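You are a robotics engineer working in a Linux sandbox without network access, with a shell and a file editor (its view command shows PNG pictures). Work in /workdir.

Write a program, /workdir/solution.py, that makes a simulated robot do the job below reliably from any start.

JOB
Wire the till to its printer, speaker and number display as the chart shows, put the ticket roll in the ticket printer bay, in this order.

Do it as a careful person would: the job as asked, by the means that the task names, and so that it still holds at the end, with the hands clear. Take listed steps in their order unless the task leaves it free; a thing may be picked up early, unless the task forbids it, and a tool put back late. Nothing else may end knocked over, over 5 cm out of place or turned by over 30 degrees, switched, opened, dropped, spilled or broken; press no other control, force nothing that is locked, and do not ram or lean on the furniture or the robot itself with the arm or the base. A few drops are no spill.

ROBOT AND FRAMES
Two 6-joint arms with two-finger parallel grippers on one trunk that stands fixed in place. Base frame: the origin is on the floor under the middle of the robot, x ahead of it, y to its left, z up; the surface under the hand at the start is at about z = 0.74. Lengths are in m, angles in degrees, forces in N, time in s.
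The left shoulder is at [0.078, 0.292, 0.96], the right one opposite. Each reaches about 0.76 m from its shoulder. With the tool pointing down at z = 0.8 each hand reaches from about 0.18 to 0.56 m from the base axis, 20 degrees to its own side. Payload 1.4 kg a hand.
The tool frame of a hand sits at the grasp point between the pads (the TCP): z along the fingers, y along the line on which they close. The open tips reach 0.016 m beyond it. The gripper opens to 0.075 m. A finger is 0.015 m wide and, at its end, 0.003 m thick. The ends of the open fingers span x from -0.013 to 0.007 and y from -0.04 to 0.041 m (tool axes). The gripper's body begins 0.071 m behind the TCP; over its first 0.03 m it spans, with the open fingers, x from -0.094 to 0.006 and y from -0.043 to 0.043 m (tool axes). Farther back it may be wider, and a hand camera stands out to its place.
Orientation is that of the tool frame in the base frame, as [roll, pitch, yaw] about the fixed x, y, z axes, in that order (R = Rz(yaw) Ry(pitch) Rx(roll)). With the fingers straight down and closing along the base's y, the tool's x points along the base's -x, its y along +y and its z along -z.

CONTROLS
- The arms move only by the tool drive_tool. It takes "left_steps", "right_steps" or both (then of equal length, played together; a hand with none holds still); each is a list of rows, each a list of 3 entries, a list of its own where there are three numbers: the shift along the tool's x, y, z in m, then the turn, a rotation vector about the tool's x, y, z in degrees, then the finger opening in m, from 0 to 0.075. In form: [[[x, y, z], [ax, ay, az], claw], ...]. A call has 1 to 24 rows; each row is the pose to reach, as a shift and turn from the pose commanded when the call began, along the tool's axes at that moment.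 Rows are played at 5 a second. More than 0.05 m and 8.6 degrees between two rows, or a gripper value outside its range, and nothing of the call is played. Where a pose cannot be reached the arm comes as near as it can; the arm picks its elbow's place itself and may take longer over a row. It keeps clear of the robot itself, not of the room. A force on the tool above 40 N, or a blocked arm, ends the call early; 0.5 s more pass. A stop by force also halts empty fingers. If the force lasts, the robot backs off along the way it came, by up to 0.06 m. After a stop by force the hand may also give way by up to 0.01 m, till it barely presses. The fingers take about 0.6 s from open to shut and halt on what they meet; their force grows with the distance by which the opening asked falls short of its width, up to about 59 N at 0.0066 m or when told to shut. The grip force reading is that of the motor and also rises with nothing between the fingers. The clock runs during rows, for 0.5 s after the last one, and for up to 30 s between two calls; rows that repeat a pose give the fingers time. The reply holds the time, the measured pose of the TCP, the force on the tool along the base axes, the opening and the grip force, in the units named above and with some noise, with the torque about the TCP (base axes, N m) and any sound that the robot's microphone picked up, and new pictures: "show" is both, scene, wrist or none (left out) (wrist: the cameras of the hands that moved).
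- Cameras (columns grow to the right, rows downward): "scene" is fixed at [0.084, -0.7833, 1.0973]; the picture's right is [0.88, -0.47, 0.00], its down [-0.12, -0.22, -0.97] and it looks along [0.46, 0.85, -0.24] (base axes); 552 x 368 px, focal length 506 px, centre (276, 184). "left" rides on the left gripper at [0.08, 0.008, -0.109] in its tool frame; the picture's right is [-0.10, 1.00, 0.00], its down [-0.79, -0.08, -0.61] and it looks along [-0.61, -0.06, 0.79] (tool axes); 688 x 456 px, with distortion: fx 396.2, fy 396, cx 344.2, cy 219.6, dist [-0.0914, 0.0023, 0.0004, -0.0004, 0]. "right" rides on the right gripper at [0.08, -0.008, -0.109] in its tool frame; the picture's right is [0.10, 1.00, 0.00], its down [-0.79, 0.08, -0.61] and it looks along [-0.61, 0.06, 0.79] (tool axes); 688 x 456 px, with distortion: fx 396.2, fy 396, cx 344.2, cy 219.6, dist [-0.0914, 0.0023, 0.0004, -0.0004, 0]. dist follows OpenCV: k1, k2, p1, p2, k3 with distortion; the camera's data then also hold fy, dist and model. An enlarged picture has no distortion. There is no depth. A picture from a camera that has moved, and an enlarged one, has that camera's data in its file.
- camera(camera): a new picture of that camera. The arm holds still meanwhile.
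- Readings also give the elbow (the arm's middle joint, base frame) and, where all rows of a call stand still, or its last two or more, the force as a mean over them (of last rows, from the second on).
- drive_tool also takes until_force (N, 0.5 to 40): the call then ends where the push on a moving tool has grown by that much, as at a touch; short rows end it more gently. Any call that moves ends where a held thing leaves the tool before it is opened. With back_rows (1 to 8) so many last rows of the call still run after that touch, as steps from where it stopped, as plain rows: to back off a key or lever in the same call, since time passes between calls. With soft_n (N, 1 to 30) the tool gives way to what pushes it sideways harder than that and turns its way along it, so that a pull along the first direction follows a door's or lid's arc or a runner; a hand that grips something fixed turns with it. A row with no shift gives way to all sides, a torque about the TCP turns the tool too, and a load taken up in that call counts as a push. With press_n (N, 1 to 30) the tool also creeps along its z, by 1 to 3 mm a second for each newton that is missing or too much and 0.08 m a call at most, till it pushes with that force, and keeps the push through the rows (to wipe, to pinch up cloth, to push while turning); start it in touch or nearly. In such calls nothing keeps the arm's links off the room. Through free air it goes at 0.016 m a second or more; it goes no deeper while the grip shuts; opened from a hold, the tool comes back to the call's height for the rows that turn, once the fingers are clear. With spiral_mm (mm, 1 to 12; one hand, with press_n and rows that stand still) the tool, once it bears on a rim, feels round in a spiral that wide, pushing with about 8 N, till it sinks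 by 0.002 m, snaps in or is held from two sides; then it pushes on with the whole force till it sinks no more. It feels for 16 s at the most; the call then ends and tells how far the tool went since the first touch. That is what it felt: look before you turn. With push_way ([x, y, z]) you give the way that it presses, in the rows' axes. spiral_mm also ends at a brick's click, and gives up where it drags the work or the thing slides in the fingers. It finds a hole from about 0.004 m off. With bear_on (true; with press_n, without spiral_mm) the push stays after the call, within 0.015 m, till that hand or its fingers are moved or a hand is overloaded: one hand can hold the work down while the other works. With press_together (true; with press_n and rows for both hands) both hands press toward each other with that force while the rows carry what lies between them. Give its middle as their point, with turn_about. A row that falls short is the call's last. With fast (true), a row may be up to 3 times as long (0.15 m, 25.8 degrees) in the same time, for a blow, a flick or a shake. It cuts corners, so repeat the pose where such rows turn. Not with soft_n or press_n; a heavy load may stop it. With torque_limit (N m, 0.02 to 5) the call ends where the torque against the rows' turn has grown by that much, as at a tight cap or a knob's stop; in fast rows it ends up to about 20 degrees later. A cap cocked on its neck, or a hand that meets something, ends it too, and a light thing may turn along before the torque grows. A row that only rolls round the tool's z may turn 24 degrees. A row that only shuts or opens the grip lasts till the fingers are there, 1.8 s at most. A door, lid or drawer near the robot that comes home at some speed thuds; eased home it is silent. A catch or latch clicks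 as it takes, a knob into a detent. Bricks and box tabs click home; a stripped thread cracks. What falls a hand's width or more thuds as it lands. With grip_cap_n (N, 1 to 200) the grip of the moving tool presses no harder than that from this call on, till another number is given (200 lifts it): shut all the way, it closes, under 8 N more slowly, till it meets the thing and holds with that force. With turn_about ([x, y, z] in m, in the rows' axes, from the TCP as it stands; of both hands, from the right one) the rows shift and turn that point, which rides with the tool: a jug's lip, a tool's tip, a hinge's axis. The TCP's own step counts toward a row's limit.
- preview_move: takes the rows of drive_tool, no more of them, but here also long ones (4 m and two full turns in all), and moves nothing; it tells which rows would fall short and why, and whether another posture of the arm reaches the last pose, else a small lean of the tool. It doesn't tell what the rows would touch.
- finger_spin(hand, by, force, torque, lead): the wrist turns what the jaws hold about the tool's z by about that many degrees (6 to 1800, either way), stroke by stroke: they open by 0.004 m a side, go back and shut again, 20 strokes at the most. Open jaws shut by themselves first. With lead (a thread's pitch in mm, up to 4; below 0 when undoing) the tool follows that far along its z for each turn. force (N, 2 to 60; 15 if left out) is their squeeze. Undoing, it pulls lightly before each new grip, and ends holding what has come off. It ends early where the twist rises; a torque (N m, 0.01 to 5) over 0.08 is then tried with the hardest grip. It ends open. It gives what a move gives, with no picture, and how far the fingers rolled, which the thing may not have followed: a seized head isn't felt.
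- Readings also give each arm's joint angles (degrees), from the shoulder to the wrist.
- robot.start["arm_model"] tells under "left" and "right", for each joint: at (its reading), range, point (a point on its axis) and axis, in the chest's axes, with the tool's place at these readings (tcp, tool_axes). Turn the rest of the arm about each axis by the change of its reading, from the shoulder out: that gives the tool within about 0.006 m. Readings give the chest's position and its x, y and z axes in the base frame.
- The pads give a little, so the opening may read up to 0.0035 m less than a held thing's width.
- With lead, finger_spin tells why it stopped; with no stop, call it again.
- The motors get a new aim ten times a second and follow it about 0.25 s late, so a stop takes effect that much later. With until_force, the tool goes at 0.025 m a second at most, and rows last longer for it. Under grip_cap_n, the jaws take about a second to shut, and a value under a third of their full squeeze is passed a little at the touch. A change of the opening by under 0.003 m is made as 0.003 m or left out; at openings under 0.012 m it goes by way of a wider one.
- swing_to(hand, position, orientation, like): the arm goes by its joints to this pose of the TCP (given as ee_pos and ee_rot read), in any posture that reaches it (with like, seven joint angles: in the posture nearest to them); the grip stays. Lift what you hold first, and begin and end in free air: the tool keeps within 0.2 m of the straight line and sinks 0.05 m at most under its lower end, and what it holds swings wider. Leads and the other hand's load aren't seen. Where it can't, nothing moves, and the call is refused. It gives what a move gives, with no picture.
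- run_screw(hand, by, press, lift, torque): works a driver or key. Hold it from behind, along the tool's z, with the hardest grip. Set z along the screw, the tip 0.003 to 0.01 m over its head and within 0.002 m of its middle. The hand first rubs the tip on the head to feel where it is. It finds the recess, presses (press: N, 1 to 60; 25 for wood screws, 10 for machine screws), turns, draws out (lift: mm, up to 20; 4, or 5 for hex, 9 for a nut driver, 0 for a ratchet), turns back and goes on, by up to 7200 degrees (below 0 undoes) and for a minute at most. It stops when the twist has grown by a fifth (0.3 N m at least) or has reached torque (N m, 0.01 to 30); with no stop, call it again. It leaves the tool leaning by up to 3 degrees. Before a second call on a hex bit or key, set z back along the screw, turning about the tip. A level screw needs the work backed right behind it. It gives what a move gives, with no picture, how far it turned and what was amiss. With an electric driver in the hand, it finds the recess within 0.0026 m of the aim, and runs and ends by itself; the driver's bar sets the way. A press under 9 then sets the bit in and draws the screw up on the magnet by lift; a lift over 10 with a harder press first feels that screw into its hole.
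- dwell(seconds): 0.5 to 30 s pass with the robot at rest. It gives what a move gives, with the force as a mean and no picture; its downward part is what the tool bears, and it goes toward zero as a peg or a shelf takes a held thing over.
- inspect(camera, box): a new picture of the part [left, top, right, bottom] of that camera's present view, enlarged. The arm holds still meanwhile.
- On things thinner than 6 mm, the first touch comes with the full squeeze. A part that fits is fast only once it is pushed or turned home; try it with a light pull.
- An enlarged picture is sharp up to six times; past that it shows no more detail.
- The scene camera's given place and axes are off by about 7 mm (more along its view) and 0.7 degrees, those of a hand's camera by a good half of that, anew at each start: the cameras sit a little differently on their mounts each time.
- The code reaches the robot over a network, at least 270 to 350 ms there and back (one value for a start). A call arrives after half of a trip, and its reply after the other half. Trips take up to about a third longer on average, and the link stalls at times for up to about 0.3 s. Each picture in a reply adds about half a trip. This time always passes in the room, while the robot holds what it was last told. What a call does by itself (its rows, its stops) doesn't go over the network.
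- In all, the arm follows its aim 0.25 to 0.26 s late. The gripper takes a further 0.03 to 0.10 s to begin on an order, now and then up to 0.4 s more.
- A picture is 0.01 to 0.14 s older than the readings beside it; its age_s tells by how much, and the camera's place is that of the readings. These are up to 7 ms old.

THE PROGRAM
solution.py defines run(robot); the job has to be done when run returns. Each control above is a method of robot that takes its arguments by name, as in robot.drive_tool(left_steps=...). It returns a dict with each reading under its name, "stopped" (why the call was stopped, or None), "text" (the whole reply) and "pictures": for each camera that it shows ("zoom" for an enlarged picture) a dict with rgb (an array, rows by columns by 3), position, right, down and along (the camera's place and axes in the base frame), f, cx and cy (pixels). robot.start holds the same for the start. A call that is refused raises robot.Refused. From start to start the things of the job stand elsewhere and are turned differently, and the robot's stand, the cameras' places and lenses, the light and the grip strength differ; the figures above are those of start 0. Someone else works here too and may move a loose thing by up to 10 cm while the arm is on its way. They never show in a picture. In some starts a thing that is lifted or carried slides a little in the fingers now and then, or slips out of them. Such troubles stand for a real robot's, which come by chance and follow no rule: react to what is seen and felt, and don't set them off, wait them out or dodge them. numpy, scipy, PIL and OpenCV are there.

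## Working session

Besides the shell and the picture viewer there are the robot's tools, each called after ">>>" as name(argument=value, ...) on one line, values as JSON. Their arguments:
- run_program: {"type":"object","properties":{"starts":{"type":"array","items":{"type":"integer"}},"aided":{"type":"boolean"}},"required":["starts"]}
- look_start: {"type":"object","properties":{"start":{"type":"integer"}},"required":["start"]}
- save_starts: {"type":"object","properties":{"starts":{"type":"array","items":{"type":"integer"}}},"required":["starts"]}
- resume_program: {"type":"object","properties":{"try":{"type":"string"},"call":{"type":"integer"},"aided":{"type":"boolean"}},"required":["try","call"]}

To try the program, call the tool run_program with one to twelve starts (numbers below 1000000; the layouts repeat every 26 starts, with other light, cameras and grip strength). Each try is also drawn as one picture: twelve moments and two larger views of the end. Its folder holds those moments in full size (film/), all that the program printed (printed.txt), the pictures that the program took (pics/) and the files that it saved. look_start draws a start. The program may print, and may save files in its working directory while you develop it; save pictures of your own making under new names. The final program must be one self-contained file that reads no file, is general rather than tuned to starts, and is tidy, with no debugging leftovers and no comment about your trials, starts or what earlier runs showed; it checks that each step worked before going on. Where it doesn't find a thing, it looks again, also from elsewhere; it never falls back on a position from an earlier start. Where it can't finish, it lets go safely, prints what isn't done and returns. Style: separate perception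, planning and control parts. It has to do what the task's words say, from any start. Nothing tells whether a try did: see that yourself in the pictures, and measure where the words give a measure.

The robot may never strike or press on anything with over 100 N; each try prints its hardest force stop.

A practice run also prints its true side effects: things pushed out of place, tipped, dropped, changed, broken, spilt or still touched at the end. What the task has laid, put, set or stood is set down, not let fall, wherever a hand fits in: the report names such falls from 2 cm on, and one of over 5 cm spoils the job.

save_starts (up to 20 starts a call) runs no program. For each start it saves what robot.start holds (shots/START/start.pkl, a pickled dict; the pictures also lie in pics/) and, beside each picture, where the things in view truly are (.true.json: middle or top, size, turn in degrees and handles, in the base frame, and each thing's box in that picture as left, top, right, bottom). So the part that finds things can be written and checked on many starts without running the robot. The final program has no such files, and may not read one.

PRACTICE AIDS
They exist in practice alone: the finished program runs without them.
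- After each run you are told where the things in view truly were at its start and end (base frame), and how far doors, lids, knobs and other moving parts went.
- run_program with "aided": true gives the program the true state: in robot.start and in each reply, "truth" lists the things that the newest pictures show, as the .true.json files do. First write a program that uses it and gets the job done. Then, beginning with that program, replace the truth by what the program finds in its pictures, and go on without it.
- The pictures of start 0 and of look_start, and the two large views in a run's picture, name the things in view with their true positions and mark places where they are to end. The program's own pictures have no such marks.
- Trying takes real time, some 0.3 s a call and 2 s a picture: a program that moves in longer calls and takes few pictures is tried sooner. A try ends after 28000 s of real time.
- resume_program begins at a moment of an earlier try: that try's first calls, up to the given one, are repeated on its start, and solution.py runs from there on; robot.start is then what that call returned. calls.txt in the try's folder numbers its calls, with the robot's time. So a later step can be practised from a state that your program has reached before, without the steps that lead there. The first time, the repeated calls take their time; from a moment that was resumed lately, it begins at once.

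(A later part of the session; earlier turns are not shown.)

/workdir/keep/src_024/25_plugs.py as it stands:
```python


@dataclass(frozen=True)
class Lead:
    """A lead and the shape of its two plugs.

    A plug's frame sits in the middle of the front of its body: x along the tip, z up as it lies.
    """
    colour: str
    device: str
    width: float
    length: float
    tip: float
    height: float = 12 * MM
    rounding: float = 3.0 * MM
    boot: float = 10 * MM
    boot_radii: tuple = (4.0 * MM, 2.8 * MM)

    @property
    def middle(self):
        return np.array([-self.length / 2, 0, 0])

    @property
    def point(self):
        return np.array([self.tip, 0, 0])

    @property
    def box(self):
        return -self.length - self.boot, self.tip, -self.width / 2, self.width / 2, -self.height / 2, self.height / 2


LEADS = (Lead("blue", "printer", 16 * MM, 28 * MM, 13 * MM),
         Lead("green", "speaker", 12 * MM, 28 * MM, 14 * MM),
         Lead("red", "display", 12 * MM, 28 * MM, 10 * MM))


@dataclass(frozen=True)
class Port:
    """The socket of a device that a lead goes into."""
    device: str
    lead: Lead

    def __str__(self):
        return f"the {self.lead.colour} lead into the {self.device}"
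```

View /workdir/dev/m0.png

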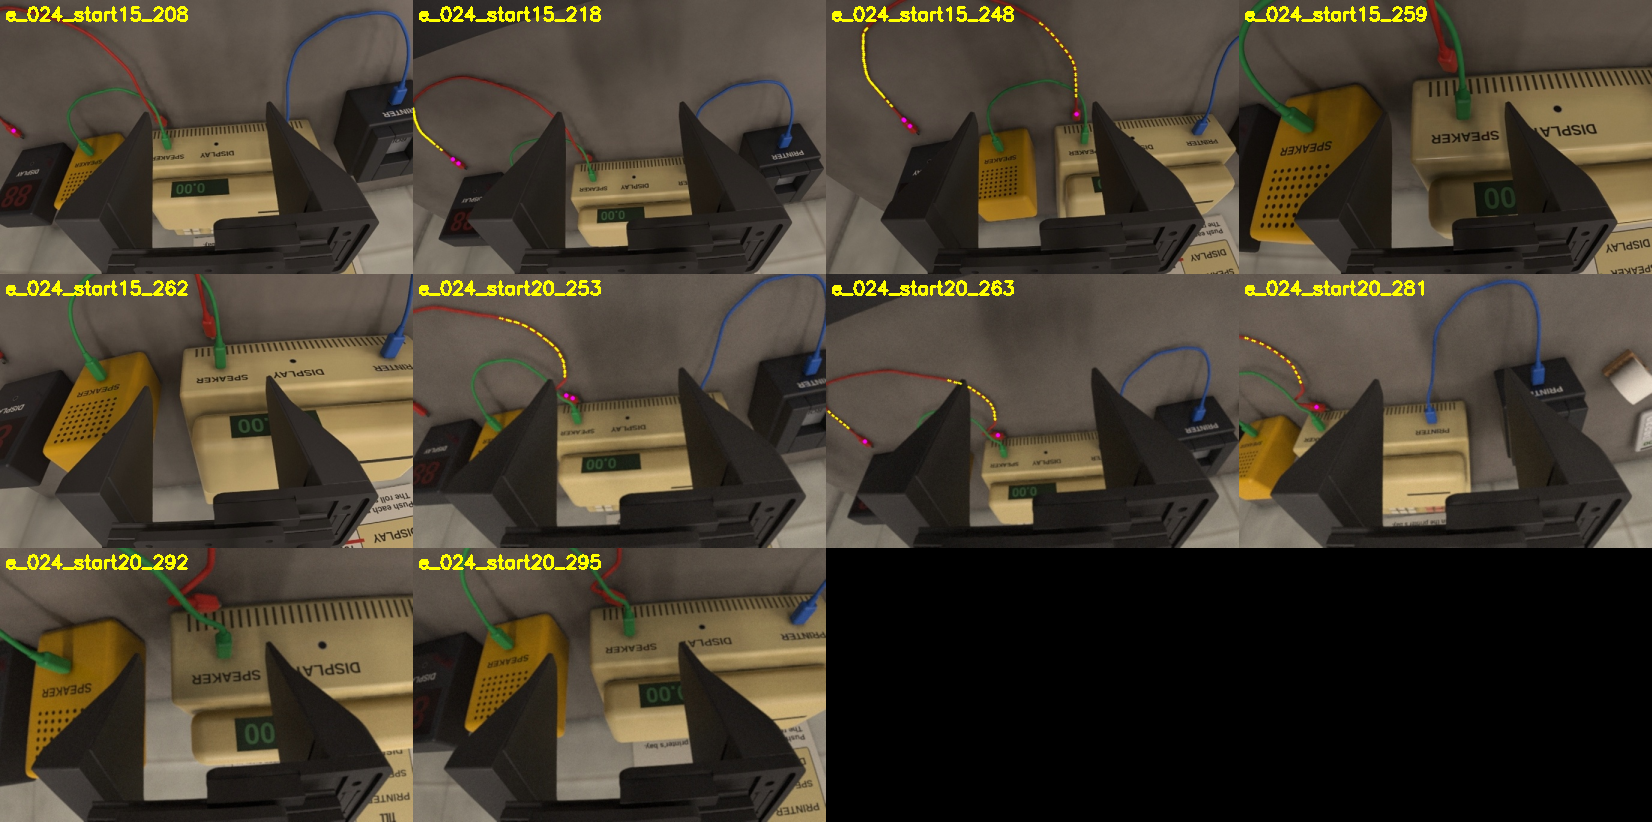

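```bash
cd /workdir; ls; wc -l src/*.py
```

```text
__pycache__
dev
keep
pics
runs
shots
solution.py
src
start0
   142 src/10_base.py
   184 src/20_models.py
    47 src/25_plugs.py
   137 src/30_camera.py
   287 src/40_world.py
   257 src/50_outlines.py
   145 src/55_roll.py
   250 src/70_planning.py
   203 src/80_control.py
   274 src/84_plugging.py
   142 src/86_loading.py
   140 src/90_job.py
  2208 total
```

```bash
cd /workdir; cat src/84_plugging.py
```

```text
# How far the arm's links bend, unseen by its readings, for each newton of a push.
GIVE = 0.3 * MM


class Plugging:
    """One hand's work on the plug for one port."""

    def __init__(self, arm, port):
        self.arm, self.port, self.lead = arm, port, port.lead
        self.planner, self.bearings = arm.planner, arm.bearings
        self.held, self.snapped, self.grips = None, False, []

    @property
    def socket(self):
        return self.bearings.socket(self.port)

    def holding(self):
        return self.arm.opening == 0 and -4 * MM < self.arm.reading("width") - self.lead.width < 1.5 * MM

    def look_over(self, end):
        """The loose end as seen from close by, where it lies or has slid to."""
        def distance(other):
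            return np.linalg.norm(other.middle - end.middle)

        vague = []
        for away, swing in ((0.2, 0), (0.24, 35 * DEG), (0.24, -35 * DEG)):
            seen = self.arm.survey(self.lead, end.middle, away, [end.heading + swing])
            seen = sorted((other for other in seen if distance(other) < 0.08), key=distance)
            for other in seen:
                if other.plug is not None:
                    return other
            vague += seen
        if not vague:
            raise Trouble(f"the {self.lead.colour} plug is not where it was")
        return max(vague, key=lambda other: len(other.course))

    def gets_to(self, pose):
        return self.planner.can_grasp(pose) and self.arm.way_to(shifted(pose, HOVER * UP), then=[pose]) is not None

    def prepare(self):
        """Measures the socket and finds the grips with which the hand can bring a plug right home in it."""
        def brings_home(grip):
            return self.arm.way_to(self.socket @ frame(None, (-0.035, 0, 0)) @ grip, then=[self.socket @ grip])

        self.arm.study(self.port)
        self.arm.set_fingers(PLUG_OPENING)
        grips = filter(brings_home, map(plug_grip, self.planner.plugging_tilts(self.port)))
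        self.grips = list(itertools.islice(grips, 3))
        if not self.grips:
            raise Hopeless(f"the {self.arm.hand} hand cannot reach the socket of the {self.port.device}")

    def plugging_grip(self, plug):
        """A grip that takes the lying plug and brings it home, or None."""
        return next((grip for grip in self.grips if self.gets_to(plug @ grip)), None)

    def spot_for(self, grip, tail=0.03):
        """A place to lay the plug with this grip, from which it can be taken for plugging in; or None."""
        spots = (spot for spot in self.planner.staging_spots(self.port, tail) if self.planner.can_grasp(spot @ grip))
        return next((s for s in spots if self.plugging_grip(s) is not None and self.gets_to(s @ grip)), None)

    def grasp(self, plug):
        self.held = inverse(self.arm.pose) @ plug
        self.arm.set_fingers(0.0)
        self.arm.cargo = carry(self.held, box_corners(self.lead.box))

    def release(self):
        self.arm.set_fingers(self.lead.width + 0.014)
        self.held, self.arm.cargo = None, np.zeros((0, 3))

    def pick(self, plug, grip):
        """Closes in on the plug by sight, grips it and lifts it. Tells whether it was there to take."""
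        arm = self.arm
        arm.go(shifted(plug @ grip, HOVER * UP))
        plug = plug_near(arm.look(), self.lead, plug)
        if plug is None:
            return False
        arm.follow([shifted(plug @ grip, 0.012 * UP)], 0.02)
        closer = plug_near(arm.look(), self.lead, plug)
        plug = plug if closer is None else closer
        arm.follow([plug @ grip], 0.005)
        if arm.reading("force")[2] > 8:
            arm.follow([shifted(arm.pose, 1.5 * MM * UP)])
        elif np.linalg.norm(gap(arm.pose, plug @ grip)[:3]) > 2.2 * MM:
            arm.follow([plug @ grip])
        self.grasp(plug)
        self.held[1, 3] = 0
        if not self.holding():
            self.release()
        arm.follow([shifted(arm.pose, HOVER * UP)], 0.015)
        return self.held is not None

    def lay_down(self, spot):
        """Lays the held plug on the table, and gives the loose end that it should then be."""
        arm, pose = self.arm, spot @ inverse(self.held)
        arm.go(shifted(pose, HOVER * UP), 0.025)
        lowest = carry(pose, np.vstack([arm.cargo, finger_end(1, self.lead.width)]))[:, 2].min()
        arm.follow([shifted(pose, UP * (TABLE_Z + 1 * MM - lowest))], 0.015)
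        self.release()
        arm.follow([shifted(arm.pose, HOVER * UP)], 0.02)
        return LooseEnd(carry(spot, self.lead.middle), spot)

    def relay(self, plug):
        """Moves a plug that lies badly to a better place. Gives its end there, or None if it cannot be taken."""
        for grip in from_both_ends(plug_grip, self.lead.middle):
            spot = self.spot_for(grip) if self.gets_to(plug @ grip) else None
            if spot is not None:
                return self.lay_down(spot) if self.pick(plug, grip) else None
        return None

    def take_cable(self, place, grip):
        """Closes in on the cable by sight and grips it. Gives the place as it proved to be."""
        arm = self.arm
        arm.go(shifted(place @ grip, HOVER * UP))
        along, across, _ = carry(inverse(place), lead_points(arm.look(), self.lead)).T
        across = across[(np.abs(along) < 0.008) & (np.abs(across) < 0.025)]
        if not len(across):
            raise Trouble(f"the {self.lead.colour} lead is not below the fingers")
        place = place @ frame(None, (0, np.median(across), 0))
        arm.follow([shifted(place @ grip, HOVER / 2 * UP), place @ grip], 0.008)
        return place

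    def tug(self, end):
        """Draws a plug that cannot be taken to a better place by its cable, and gives its end there."""
        for (distance, place), grip in itertools.product(self.planner.cable_holds(self.lead, end.course),
                                                         from_both_ends(lead_grip)):
            trailing, drawn = frame(None, (distance, 0, 3 * MM) - self.lead.middle), frame(None, (-0.03, 0, 0.02))
            if self.gets_to(place @ grip) and self.arm.way_to(place @ drawn @ grip):
                spot = self.spot_for(inverse(trailing) @ grip, distance)
                if spot is not None:
                    place = self.take_cable(place, grip)
                    self.grasp(place @ trailing)
                    self.arm.follow([place @ drawn @ grip], 0.008)
                    return self.lay_down(spot)
        raise Hopeless(f"the {self.arm.hand} hand cannot take the {self.lead.colour} plug")

    def hand_at(self, depth, aside=(0, 0)):
        """The hand's pose with the plug's point so deep in the socket."""
        return self.socket @ frame(None, (depth - self.lead.tip, *aside)) @ inverse(self.held)

    def offset(self):
        """Where the plug's point is in the socket's frame."""
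        return carry(inverse(self.socket) @ self.arm.pose @ self.held, self.lead.point)

    def sight(self, wide):
        """Looks at the plug in the fingers and at the socket's label behind it."""
        arm, width = self.arm, self.arm.reading("width")
        if not self.holding():
            raise Trouble(f"the {self.lead.colour} plug has left the fingers")
        if wide:
            self.bearings.glimpse(arm.look(), self.port, width, 7)
        picture = arm.look_closely(carry(arm.pose @ self.held, (0, 0, 0.01)))
        self.bearings.glimpse(picture, self.port, width, 3)
        held = held_plug(picture, self.lead, arm.pose, self.held, width)
        if held is None:
            raise Trouble(f"the {self.lead.colour} plug has slid in the fingers")
        self.held = held
        if self.planner.hand_room(self.hand_at(self.lead.tip), width) < 4 * MM:
            raise Trouble(f"the {self.lead.colour} plug is held too short to go home")

    def line_up(self, aside):
        for _ in range(3):
            self.arm.follow([self.hand_at(-4 * MM, aside)], 0.01)
            self.sight(wide=False)
            if np.linalg.norm(self.offset()[1:] - aside) < 1.2 * MM:
                return

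    def push(self, depth, force, asides=((0, 0),)):
        """Pushes along the socket, aiming at this depth. Tells whether the plug has snapped in."""
        poses = [self.hand_at(depth, aside) for aside in asides]
        self.arm.press(poses, carry(self.held, self.lead.point), force * self.socket[:3, 0])
        self.snapped = (self.snapped or self.arm.heard("snap")) and not self.arm.heard("pop")
        return self.snapped

    def enter(self, aside):
        """Slides the plug's tip into the socket, feeling round if it meets the rim. Tells whether it went in."""
        turns = np.linspace(0, 1, 19)
        spiral = np.c_[np.cos(6 * np.pi * turns), np.sin(6 * np.pi * turns)] * (1 + 3 * turns[:, None]) * MM
        self.push(0.0, 0, [aside])
        for asides in ([aside], [*(aside + spiral), aside]):
            if self.push(4 * MM, 4, asides) or self.push(10 * MM, 9, [aside]):
                return True
            if self.offset()[0] - 9 * GIVE > 5.3 * MM:
                return True
        return False

    def push_home(self, most):
        """Pushes harder and harder till the plug snaps in. Tells whether it then stands a light pull."""
        home = self.lead.tip + 1 * MM
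        snapped = any(self.push(home, force) for force in range(12, most + 1, 3))
        holds = snapped and self.push(home, -3) and self.offset()[0] > self.lead.tip - 4 * MM
        for force in (9, 0):
            self.push(home, force)
        return holds

    def leave_plug(self):
        self.release()
        self.planner.bench.filled.add(self.port)
        self.arm.follow([shifted(self.arm.pose, 0.03 * UP - 0.02 * self.socket[:3, 0])], 0.02)

    def insert(self):
        self.arm.go(self.hand_at(-0.02), 0.025)
        self.sight(wide=True)
        for attempt, aside in enumerate(np.array([(0, 0), (0, 0), (0, -1.5), (1.5, 0), (-1.5, 0), (0, 1.5)]) * MM):
            self.line_up(aside)
            if (self.enter(aside) or attempt > 1) and self.push_home(21 if attempt < 3 else 24):
                return self.leave_plug()
            self.push(-8 * MM, 0)
            self.sight(wide=True)
        raise Trouble(f"the {self.lead.colour} plug does not go home")

    def plug_in(self, end):
        """Brings the loose end to lie well, takes its plug and pushes it home."""
        self.prepare()
        missed = False
        for _ in range(6):
            before, end = end, self.look_over(end)
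            self.arm.set_fingers(PLUG_OPENING)
            if end.plug is None or missed and np.linalg.norm(end.middle - before.middle) < 0.015:
                end, missed = self.tug(end), False
                continue
            grip = self.plugging_grip(end.plug)
            if grip is not None and self.pick(end.plug, grip):
                return self.insert()
            laid = self.relay(end.plug) if grip is None else None
            end, missed = laid or end, laid is None
        raise Trouble(f"the {self.lead.colour} plug cannot be brought to lie well")

    def examine(self):
        """How far the plug is seen to stand out of its socket; a view that shows it home settles it."""
        seen = []
        for swing in np.array([0, 30, -30]) * DEG:
            picture = self.arm.look_at(carry(self.socket, self.lead.middle), 0.21, [heading_of(self.socket) + swing])
            out = stands_out(picture, self.lead, self.socket) if picture else None
            if out is not None and out < 3 * MM:
                return 0.0
            seen += [] if out is None else [out]
        return min(seen) if len(seen) > 1 else 0.0

    def push_again(self, out):
        """Takes a plug that stands so far out of its socket and pushes it home."""
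        self.planner.bench.filled.discard(self.port)
        self.prepare()
        grip, plug = self.grips[0], self.socket @ frame(None, (-out, 0, 0))
        self.arm.go(shifted(plug @ grip, 0.03 * UP - 0.02 * self.socket[:3, 0]))
        self.arm.follow([plug @ grip], 0.008)
        self.grasp(plug)
        self.push_home(21)
        self.leave_plug()

    def confirm(self):
        """Looks whether the plug is right home, and sees to it if it stands out."""
        for _ in range(3):
            out = self.examine()
            if out == 0:
                return
            if out == np.inf:
                break
            self.push_again(out)
        self.planner.bench.filled.discard(self.port)
        raise Trouble(f"the {self.lead.colour} plug is not home in the {self.port.device}")

    def let_go(self):
        """After trouble: lays down what is held, opens the fingers and lifts the hand."""
        arm = self.arm
        if self.held is not None and arm.reading("width") > 1 * MM and arm.pose[2, 3] > TABLE_Z + 0.03:
            if np.linalg.norm(self.offset()) < 0.025:
                self.push(-0.015, 0)
            spot = self.spot_for(inverse(self.held))
            self.lay_down(self.planner.staging_spots(self.port, 0.0)[0] if spot is None else spot)
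        self.release()
        if arm.pose[2, 3] < TABLE_Z + 0.07:
            arm.follow([shifted(arm.pose, HOVER * UP)], 0.02)
```

```bash
cd /workdir; cat src/10_base.py src/20_models.py src/25_plugs.py
```

```text
"""Wires a till to its printer, speaker and number display, then loads the ticket roll.

Parts: models of the things, geometry and kinematics, perception, planning, control, the job.
Lengths are in metres and angles in radians unless a name or comment says otherwise.
"""
import itertools
from collections import Counter
from dataclasses import dataclass, field
from functools import lru_cache, partial

import cv2
import numpy as np
from scipy import ndimage
from scipy.sparse.csgraph import dijkstra
from scipy.spatial.distance import cdist
from scipy.spatial.transform import Rotation

MM = 0.001
DEG = np.pi / 180
TABLE_Z = 0.74
UP = np.array([0.0, 0.0, 1.0])
HANDS = ("left", "right")


# ======================================================================================
# Geometry and kinematics
# ======================================================================================

def turn(vector):
    """Rotation matrix of a rotation vector."""
    return cv2.Rodrigues(np.asarray(vector, float))[0]


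def turn_vector(matrix):
    return Rotation.from_matrix(matrix).as_rotvec()


def frame(axes=None, origin=(0, 0, 0)):
    pose = np.eye(4)
    if axes is not None:
        pose[:3, :3] = axes
    pose[:3, 3] = origin
    return pose


def inverse(pose):
    return frame(pose[:3, :3].T, -pose[:3, :3].T @ pose[:3, 3])


def carry(pose, points):
    """Points given in a frame, expressed in that frame's parent."""
    return np.asarray(points, float) @ pose[:3, :3].T + pose[:3, 3]


def nudged(pose, step):
    """The pose shifted by step[:3] and turned by step[3:], both in its own axes."""
    return pose @ frame(turn(step[3:]), step[:3])


def shifted(pose, shift):
    return frame(pose[:3, :3], pose[:3, 3] + shift)


def gap(start, end):
    """The step that nudges start onto end."""
    between = inverse(start) @ end
    return np.r_[between[:3, 3], turn_vector(between[:3, :3])]


def level_frame(x, y, heading, z=TABLE_Z):
    return frame(turn(UP * heading), (x, y, z))


def heading_of(pose):
    return np.arctan2(pose[1, 0], pose[0, 0])


def wrapped(angle):
    return (angle + np.pi) % (2 * np.pi) - np.pi


def unit(vector):
    return vector / np.linalg.norm(vector, axis=-1, keepdims=True)


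def tool_axes(heading, tilt):
    """Fingers down and closing across the heading, then tilted so that they point along it."""
    return turn(UP * heading) @ turn([0, -tilt, 0]) @ np.diag([-1.0, 1.0, -1.0])


def jacobian(function, x, step=1e-6):
    """Value and numerical derivative of a vector function."""
    value = function(x)
    return value, np.stack([(function(x + e) - value) / step for e in np.eye(len(x)) * step], axis=1)


class Kinematics:
    """The six moving joints of one arm, in the base frame."""

    def __init__(self, start, hand):
        model = start["arm_model"][hand]
        self.moving = [i for i, (low, high) in enumerate(model["range"]) if high > low]
        chest = np.array(start["chest position"])
        self.home = np.radians(model["at"])[self.moving]
        self.limits = np.radians(model["range"])[self.moving]
        self.points = np.array(model["point"])[self.moving] + chest
        self.axes = unit(np.array(model["axis"])[self.moving])
        axes = Rotation.from_matrix(np.array(model["tool_axes"]).T).as_matrix()
        self.tool = frame(axes, np.array(model["tcp"]) + chest)

    def chain(self, joints):
        """Tool pose, and each joint's point and axis."""
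        pose, points, axes = np.eye(4), [], []
        for point, axis, angle in zip(self.points, self.axes, joints - self.home):
            points.append(carry(pose, point))
            axes.append(pose[:3, :3] @ axis)
            rotation = turn(axis * angle)
            pose = pose @ frame(rotation, point - rotation @ point)
        return pose @ self.tool, np.array(points), np.array(axes)

    def motion(self, joints):
        """Tool pose, and the tool's step (in its own axes) for each radian of each joint."""
        pose, points, axes = self.chain(joints)
        rotation = pose[:3, :3]
        return pose, np.hstack([np.cross(axes, pose[:3, 3] - points) @ rotation, axes @ rotation]).T

    def solve(self, goal, joints=None):
        """Joint angles that reach the pose, or None."""
        joints = self.home.copy() if joints is None else joints.copy()
        weight = np.array([1, 1, 1, 0.2, 0.2, 0.2])
        for _ in range(40):
            pose, motion = self.motion(joints)
            error, motion = gap(pose, goal) * weight, motion * weight[:, None]
            if np.linalg.norm(error) < 0.03 * MM:
                return joints
            step = np.linalg.solve(motion.T @ motion + 1e-4 * np.eye(6), motion.T @ error)
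            joints = np.clip(joints + step / max(1, np.abs(step).max() / 0.4), *self.limits.T)
        return None

    def room(self, joints):
        """Angle left to the nearest joint stop."""
        return min((joints - self.limits[:, 0]).min(), (self.limits[:, 1] - joints).min())


# ======================================================================================
# Models of the things
# ======================================================================================

# Bold capitals of the printed labels, 100 units high: advance, then outline and holes as x y pairs.
GLYPHS = {
    "A": (105, "4 0 40 100 65 100 101 0 80 0 72 26 33 26 25 0", "38 41 66 41 52 85"),
    "D": (105, "10 0 10 100 47 100 69 97 85 87 96 70 99 50 96 31 86 14 71 4 52 0",
          "31 16 50 16 65 20 75 33 78 50 75 67 65 79 47 84 31 84"),
    "E": (97, "10 0 10 100 88 100 88 84 31 84 31 59 84 59 84 43 31 43 31 16 91 16 91 0"),
    "I": (40.4, "10 0 10 100 31 100 31 0"),
    "K": (105, "10 0 10 100 31 100 31 55 76 100 100 100 58 58 104 0 79 0 43 46 31 36 31 0"),
    "L": (88.8, "10 0 10 100 31 100 31 16 84 16 84 0"),
    "N": (105, "10 0 10 100 34 100 77 24 77 100 95 100 95 0 71 0 28 76 28 0"),
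    "O": (113, "6 50 10 72 22 90 38 99 56 101 75 99 91 90 103 72 107 50 103 28 91 10 75 1 56 -1 38 1 22 10 10 28",
          "27 50 30 33 40 20 56 15 73 20 83 33 86 50 83 67 73 80 56 85 40 80 30 67"),
    "P": (97, "10 0 10 100 55 100 72 97 84 89 91 77 92 66 88 53 79 42 68 37 55 35 31 35 31 0",
          "31 51 53 51 65 55 71 67 66 79 52 84 31 84"),
    "R": (105, "10 0 10 100 60 100 76 98 88 92 96 81 97 70 95 58 87 48 75 42 102 0 78 0 55 38 31 38 31 0",
          "31 54 58 54 71 58 76 69 71 80 58 84 31 84"),
    "S": (97, "4 26 24 29 29 20 38 15 49 14 64 17 71 27 67 36 55 41 30 47 16 55 9 64 8 75 12 88 24 98 48 101 "
              "70 98 82 90 89 75 68 73 62 83 48 87 33 84 28 74 33 66 47 61 71 55 85 46 91 30 87 13 74 2 48 -1 "
              "25 1 11 11"),
    "T": (88.8, "34 0 34 84 2 84 2 100 87 100 87 84 55 84 55 0"),
    "Y": (83.6, "25 0 25 41 -11 100 11 100 35 58 60 100 82 100 46 41 46 0"),
    "8": (80.8, "40 101 24 99 12 91 7 76 11 61 24 52 10 45 4 28 8 12 21 2 40 -2 60 2 73 12 77 28 71 45 57 52 "
                "70 61 74 76 69 91 57 99",
          "40 45 51 41 56 29 52 17 40 13 29 17 25 29 30 41", "40 87 50 83 53 73 50 63 40 59 31 63 28 73 31 83"),
}


def box_outline(u, v, width, height):
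    return np.array([(-1, -1), (-1, 1), (1, 1), (1, -1)]) * (width / 2, height / 2) + (u, v)


def disc_outline(u, v, diameter, corners=32):
    angles = np.arange(corners) * 2 * np.pi / corners
    return np.c_[np.cos(angles), np.sin(angles)] * diameter / 2 + (u, v)


def lettering(word, u, v, width, height):
    """The outlines of each letter of a word whose middle is at (u, v)."""
    letters, pen = [], 0
    for letter in word:
        advance, *outlines = GLYPHS[letter]
        letters.append([np.array(o.split(), float).reshape(-1, 2) + (pen, 0) for o in outlines])
        pen += advance
    left, right = letters[0][0][:, 0].min(), letters[-1][0][:, 0].max()
    scale = (width / (right - left), height / 100)
    return [[(o - ((left + right) / 2, 50)) * scale + (u, v) for o in letter] for letter in letters]


@dataclass(eq=False)
class Face:
    """What is printed on the side of a device that carries its sockets.

    Places are in mm: u to the right of the face's middle, v above the table. The device's frame
    stands at u = v = 0, with x pointing into the device.
    """
    paint: float
    ink: float
    shapes: list = field(default_factory=list)
    marks: list = field(default_factory=list)
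    letters: list = field(default_factory=list)
    landmarks: list = field(default_factory=list)
    sockets: dict = field(default_factory=dict)

    def add(self, outlines, shade, margin=None):
        """Prints a shape; with a margin, it also becomes a mark to measure by."""
        self.shapes.append((outlines, shade))
        if margin is not None:
            corners = np.vstack(outlines)
            self.marks.append((*(corners.min(0) - margin), *(corners.max(0) + margin)))

    def add_word(self, word, u, v, width, height):
        for letter in lettering(word, u, v, width, height):
            self.add(letter, self.ink, margin=1.4)
            self.letters.append(self.marks.pop())

    def add_socket(self, name, u, label):
        """Prints a socket and its label, given as (offset, width, height)."""
        size, (offset, width, height) = SOCKET_SIZES[name], label
        outline = box_outline if len(size) == 2 else disc_outline
        self.add([outline(u, SOCKET_V, *np.add(size, 2 * SOCKET_RIM))], 150, margin=0.8)
        self.add([outline(u, SOCKET_V, *size)], 30)
        self.sockets[name] = self.marks[-1]
        self.add_word(name.upper(), u + offset, LABEL_V, width, height)
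        self.landmarks.append((u - width / 2 - 3, SOCKET_V - 8, u + width / 2 + 3, LABEL_V + 7))


SOCKET_SIZES = {"printer": (12.6, 9.2), "speaker": (4.4,), "display": (6.4,)}
SOCKET_RIM, SOCKET_PROUD, SOCKET_V, LABEL_V = 0.8, 0.3, 45.0, 65.7


def make_faces():
    till, printer, speaker, display = Face(180, 35), Face(50, 240), Face(160, 35), Face(48, 230)
    till.add_socket("printer", -90, label=(0.0, 53.0, 8.6))
    till.add_socket("display", 20, label=(0.0, 53.5, 8.9))
    till.add_socket("speaker", 100, label=(-0.25, 54.35, 7.9))
    for vents in np.split(np.linspace(-126.4, 127.3, 36), 12):
        till.add([box_outline(u, 15.55, 2.4, 17) for u in vents], 50, margin=2.2)
    printer.add_socket("printer", 0, label=(0.2, 53.8, 8.6))
    speaker.add_socket("speaker", 0, label=(-0.05, 54.25, 7.9))
    for columns in np.split(np.linspace(-27, 27, 8), 4):
        for rows in np.split(84 + 7.48 * np.arange(6), 3):
            speaker.add([disc_outline(u, v, 3.7) for u in columns for v in rows], 35, margin=1.8)
    display.add_socket("display", 0, label=(0.2, 53.5, 8.9))
    display.add([box_outline(0, 113, 88, 58)], 22)
    for digit in lettering("88", -0.15, 112.65, 61.6, 39.5):
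        display.add(digit, 100, margin=1.5)
    bay = Face(100, 30, landmarks=[(-19.0, -7.0, 19.0, 7.0)])
    bay.add_word("ROLL", 0, 0, 33.2, 8.6)
    return {"till": till, "printer": printer, "speaker": speaker, "display": display, "bay": bay}


FACES = make_faces()
DEVICES = ("till", "printer", "speaker", "display")


def face_points(uv, proud=0.0):
    """Places on a face, in mm, as points in the device's frame."""
    uv = np.asarray(uv, float)
    return np.stack([np.full(uv.shape[:-1], -proud), -uv[..., 0], uv[..., 1]], axis=-1) * MM


# Boxes (near x, far x, right y, left y, bottom z, top z) in each device's frame.
SOLIDS = {
    "till": [(0, 0.32, -0.145, 0.145, 0, 0.083), (0.014, 0.14, -0.125, 0.125, 0.083, 0.137),
             (0.16, 0.30, -0.13, 0.13, 0.083, 0.095)],
    "printer": [(0, 0.115, -0.0525, 0.0525, 0, 0.105)],
    "speaker": [(0, 0.07, -0.0425, 0.0425, 0, 0.139)],
    "display": [(0, 0.04, -0.0525, 0.0525, 0, 0.149)],
}
# The part of the table on which things may lie, in the printer's frame.
TABLE_TOP = (-0.27, 0.1, -0.75, 0.33, -0.01, 0.06)
# How far to the left of the till each device roughly stands; this only guides the search for it.
ROW = {"till": 0.0, "printer": 0.255, "speaker": -0.235, "display": -0.37}

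OPEN = 0.075
CAMERA_AT = np.array([0.08, 0.0, -0.109])
# Sections through the end of a finger: z, front x, back x, thickness.
FINGER_END = ((0.016, -0.004, 0.005, 0.0028), (0.004, -0.0145, 0.0052, 0.0052), (-0.006, -0.023, 0.0055, 0.007))
# A finger seen from the side (x, z), and boxes round the gripper, the wrist and the camera.
FINGER_PROFILE = ((0.0055, -0.071), (0.0055, -0.02), (0.005, 0.016), (-0.004, 0.016), (-0.032, -0.017),
                  (-0.05, -0.038), (-0.068, -0.046), (-0.094, -0.05), (-0.094, -0.071))
HAND_BLOCKS = ((-0.094, 0.006, -0.043, 0.043, -0.101, -0.071), (-0.1, 0.01, -0.045, 0.045, -0.135, -0.101),
               (-0.125, 0.0, -0.045, 0.045, -0.2, -0.135), (0.068, 0.091, -0.02, 0.02, -0.124, -0.101))


def finger_end(side, opening):
    """Corners of the end of the finger on the +y (side 1) or -y (side -1) side, in the tool frame."""
    return np.array([(x, side * (opening / 2 + y), z) for z, front, back, thickness in FINGER_END
                     for x in (front, back) for y in (0, thickness)])


def past_fingers(points, eye, opening, margin):
    """Which points the eye sees clear of nearly shut fingers; all in the tool frame."""
    x, y, z = np.moveaxis(np.linspace(points, eye, 60), 2, 0)
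    front = np.interp(-z, *np.array([(-z, x) for x, z in FINGER_PROFILE[3:8]]).T)
    within = (np.abs(y) > opening / 2 - margin) & (x > front - margin) & (x < 0.0055 + margin) & (z < 0.016 + margin)
    return ~within.any(axis=0)


def box_corners(box):
    return np.array(list(itertools.product(box[:2], box[2:4], box[4:])), float)


def box_distance(points, box):
    """Distance of points from a box; negative inside it."""
    beyond = np.maximum(np.array(box[::2]) - points, points - np.array(box[1::2]))
    return np.linalg.norm(np.maximum(beyond, 0), axis=-1) + np.minimum(beyond.max(axis=-1), 0)


# The direction, in the tool frame, in which the camera sees past the fingertips.
FREE_SIGHT = np.array([-np.sin(19 * DEG), 0.0, np.cos(19 * DEG)])
ROLL_RADIUS, ROLL_CORE, ROLL_WIDTH = 0.029, 0.006, 0.044
# The roll with its holder, in the roll's frame: y along its axis, z up.
ROLL_BOX = (-0.031, 0.031, -0.026, 0.026, -0.033, 0.03)
# In the printer's frame: the bay's floor, as a face, and the middle of the roll as it stands there.
BAY_FLOOR, BAY_DEPTH = frame(turn([0, np.pi / 2, 0]), (0.0495, 0.0, 0.08)), 0.024
ROLL_SEAT = BAY_FLOOR[:3, 3] + ROLL_RADIUS * UP
ROLL_RIMS = np.array([(x, side * ROLL_WIDTH / 2, z) for x, z in disc_outline(0, 0, 2 * ROLL_RADIUS) for side in (-1, 1)])

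CABLE_Z = TABLE_Z + 3 * MM


@dataclass(frozen=True)
class Lead:
    """A lead, the length of its cable and the shape of its two plugs.

    A plug's frame sits in the middle of the front of its body: x along the tip, z up as it lies.
    """
    colour: str
    device: str
    cable: float
    width: float
    tip: float
    length: float = 28 * MM
    height: float = 12 * MM
    rounding: float = 3.0 * MM
    boot: float = 10 * MM
    boot_radii: tuple = (4.0 * MM, 2.8 * MM)

    @property
    def middle(self):
        return np.array([-self.length / 2, 0, 0])

    @property
    def point(self):
        return np.array([self.tip, 0, 0])

    @property
    def box(self):
        return -self.length - self.boot, self.tip, -self.width / 2, self.width / 2, -self.height / 2, self.height / 2


LEADS = (Lead("blue", "printer", cable=0.345, width=16 * MM, tip=13 * MM),
         Lead("green", "speaker", cable=0.255, width=12 * MM, tip=14 * MM),
         Lead("red", "display", cable=0.56, width=12 * MM, tip=10 * MM))


@dataclass(frozen=True)
class Port:
    """The socket of a device that a lead goes into."""
    device: str
    lead: Lead

    def __str__(self):
        return f"the {self.lead.colour} lead into the {self.device}"
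```

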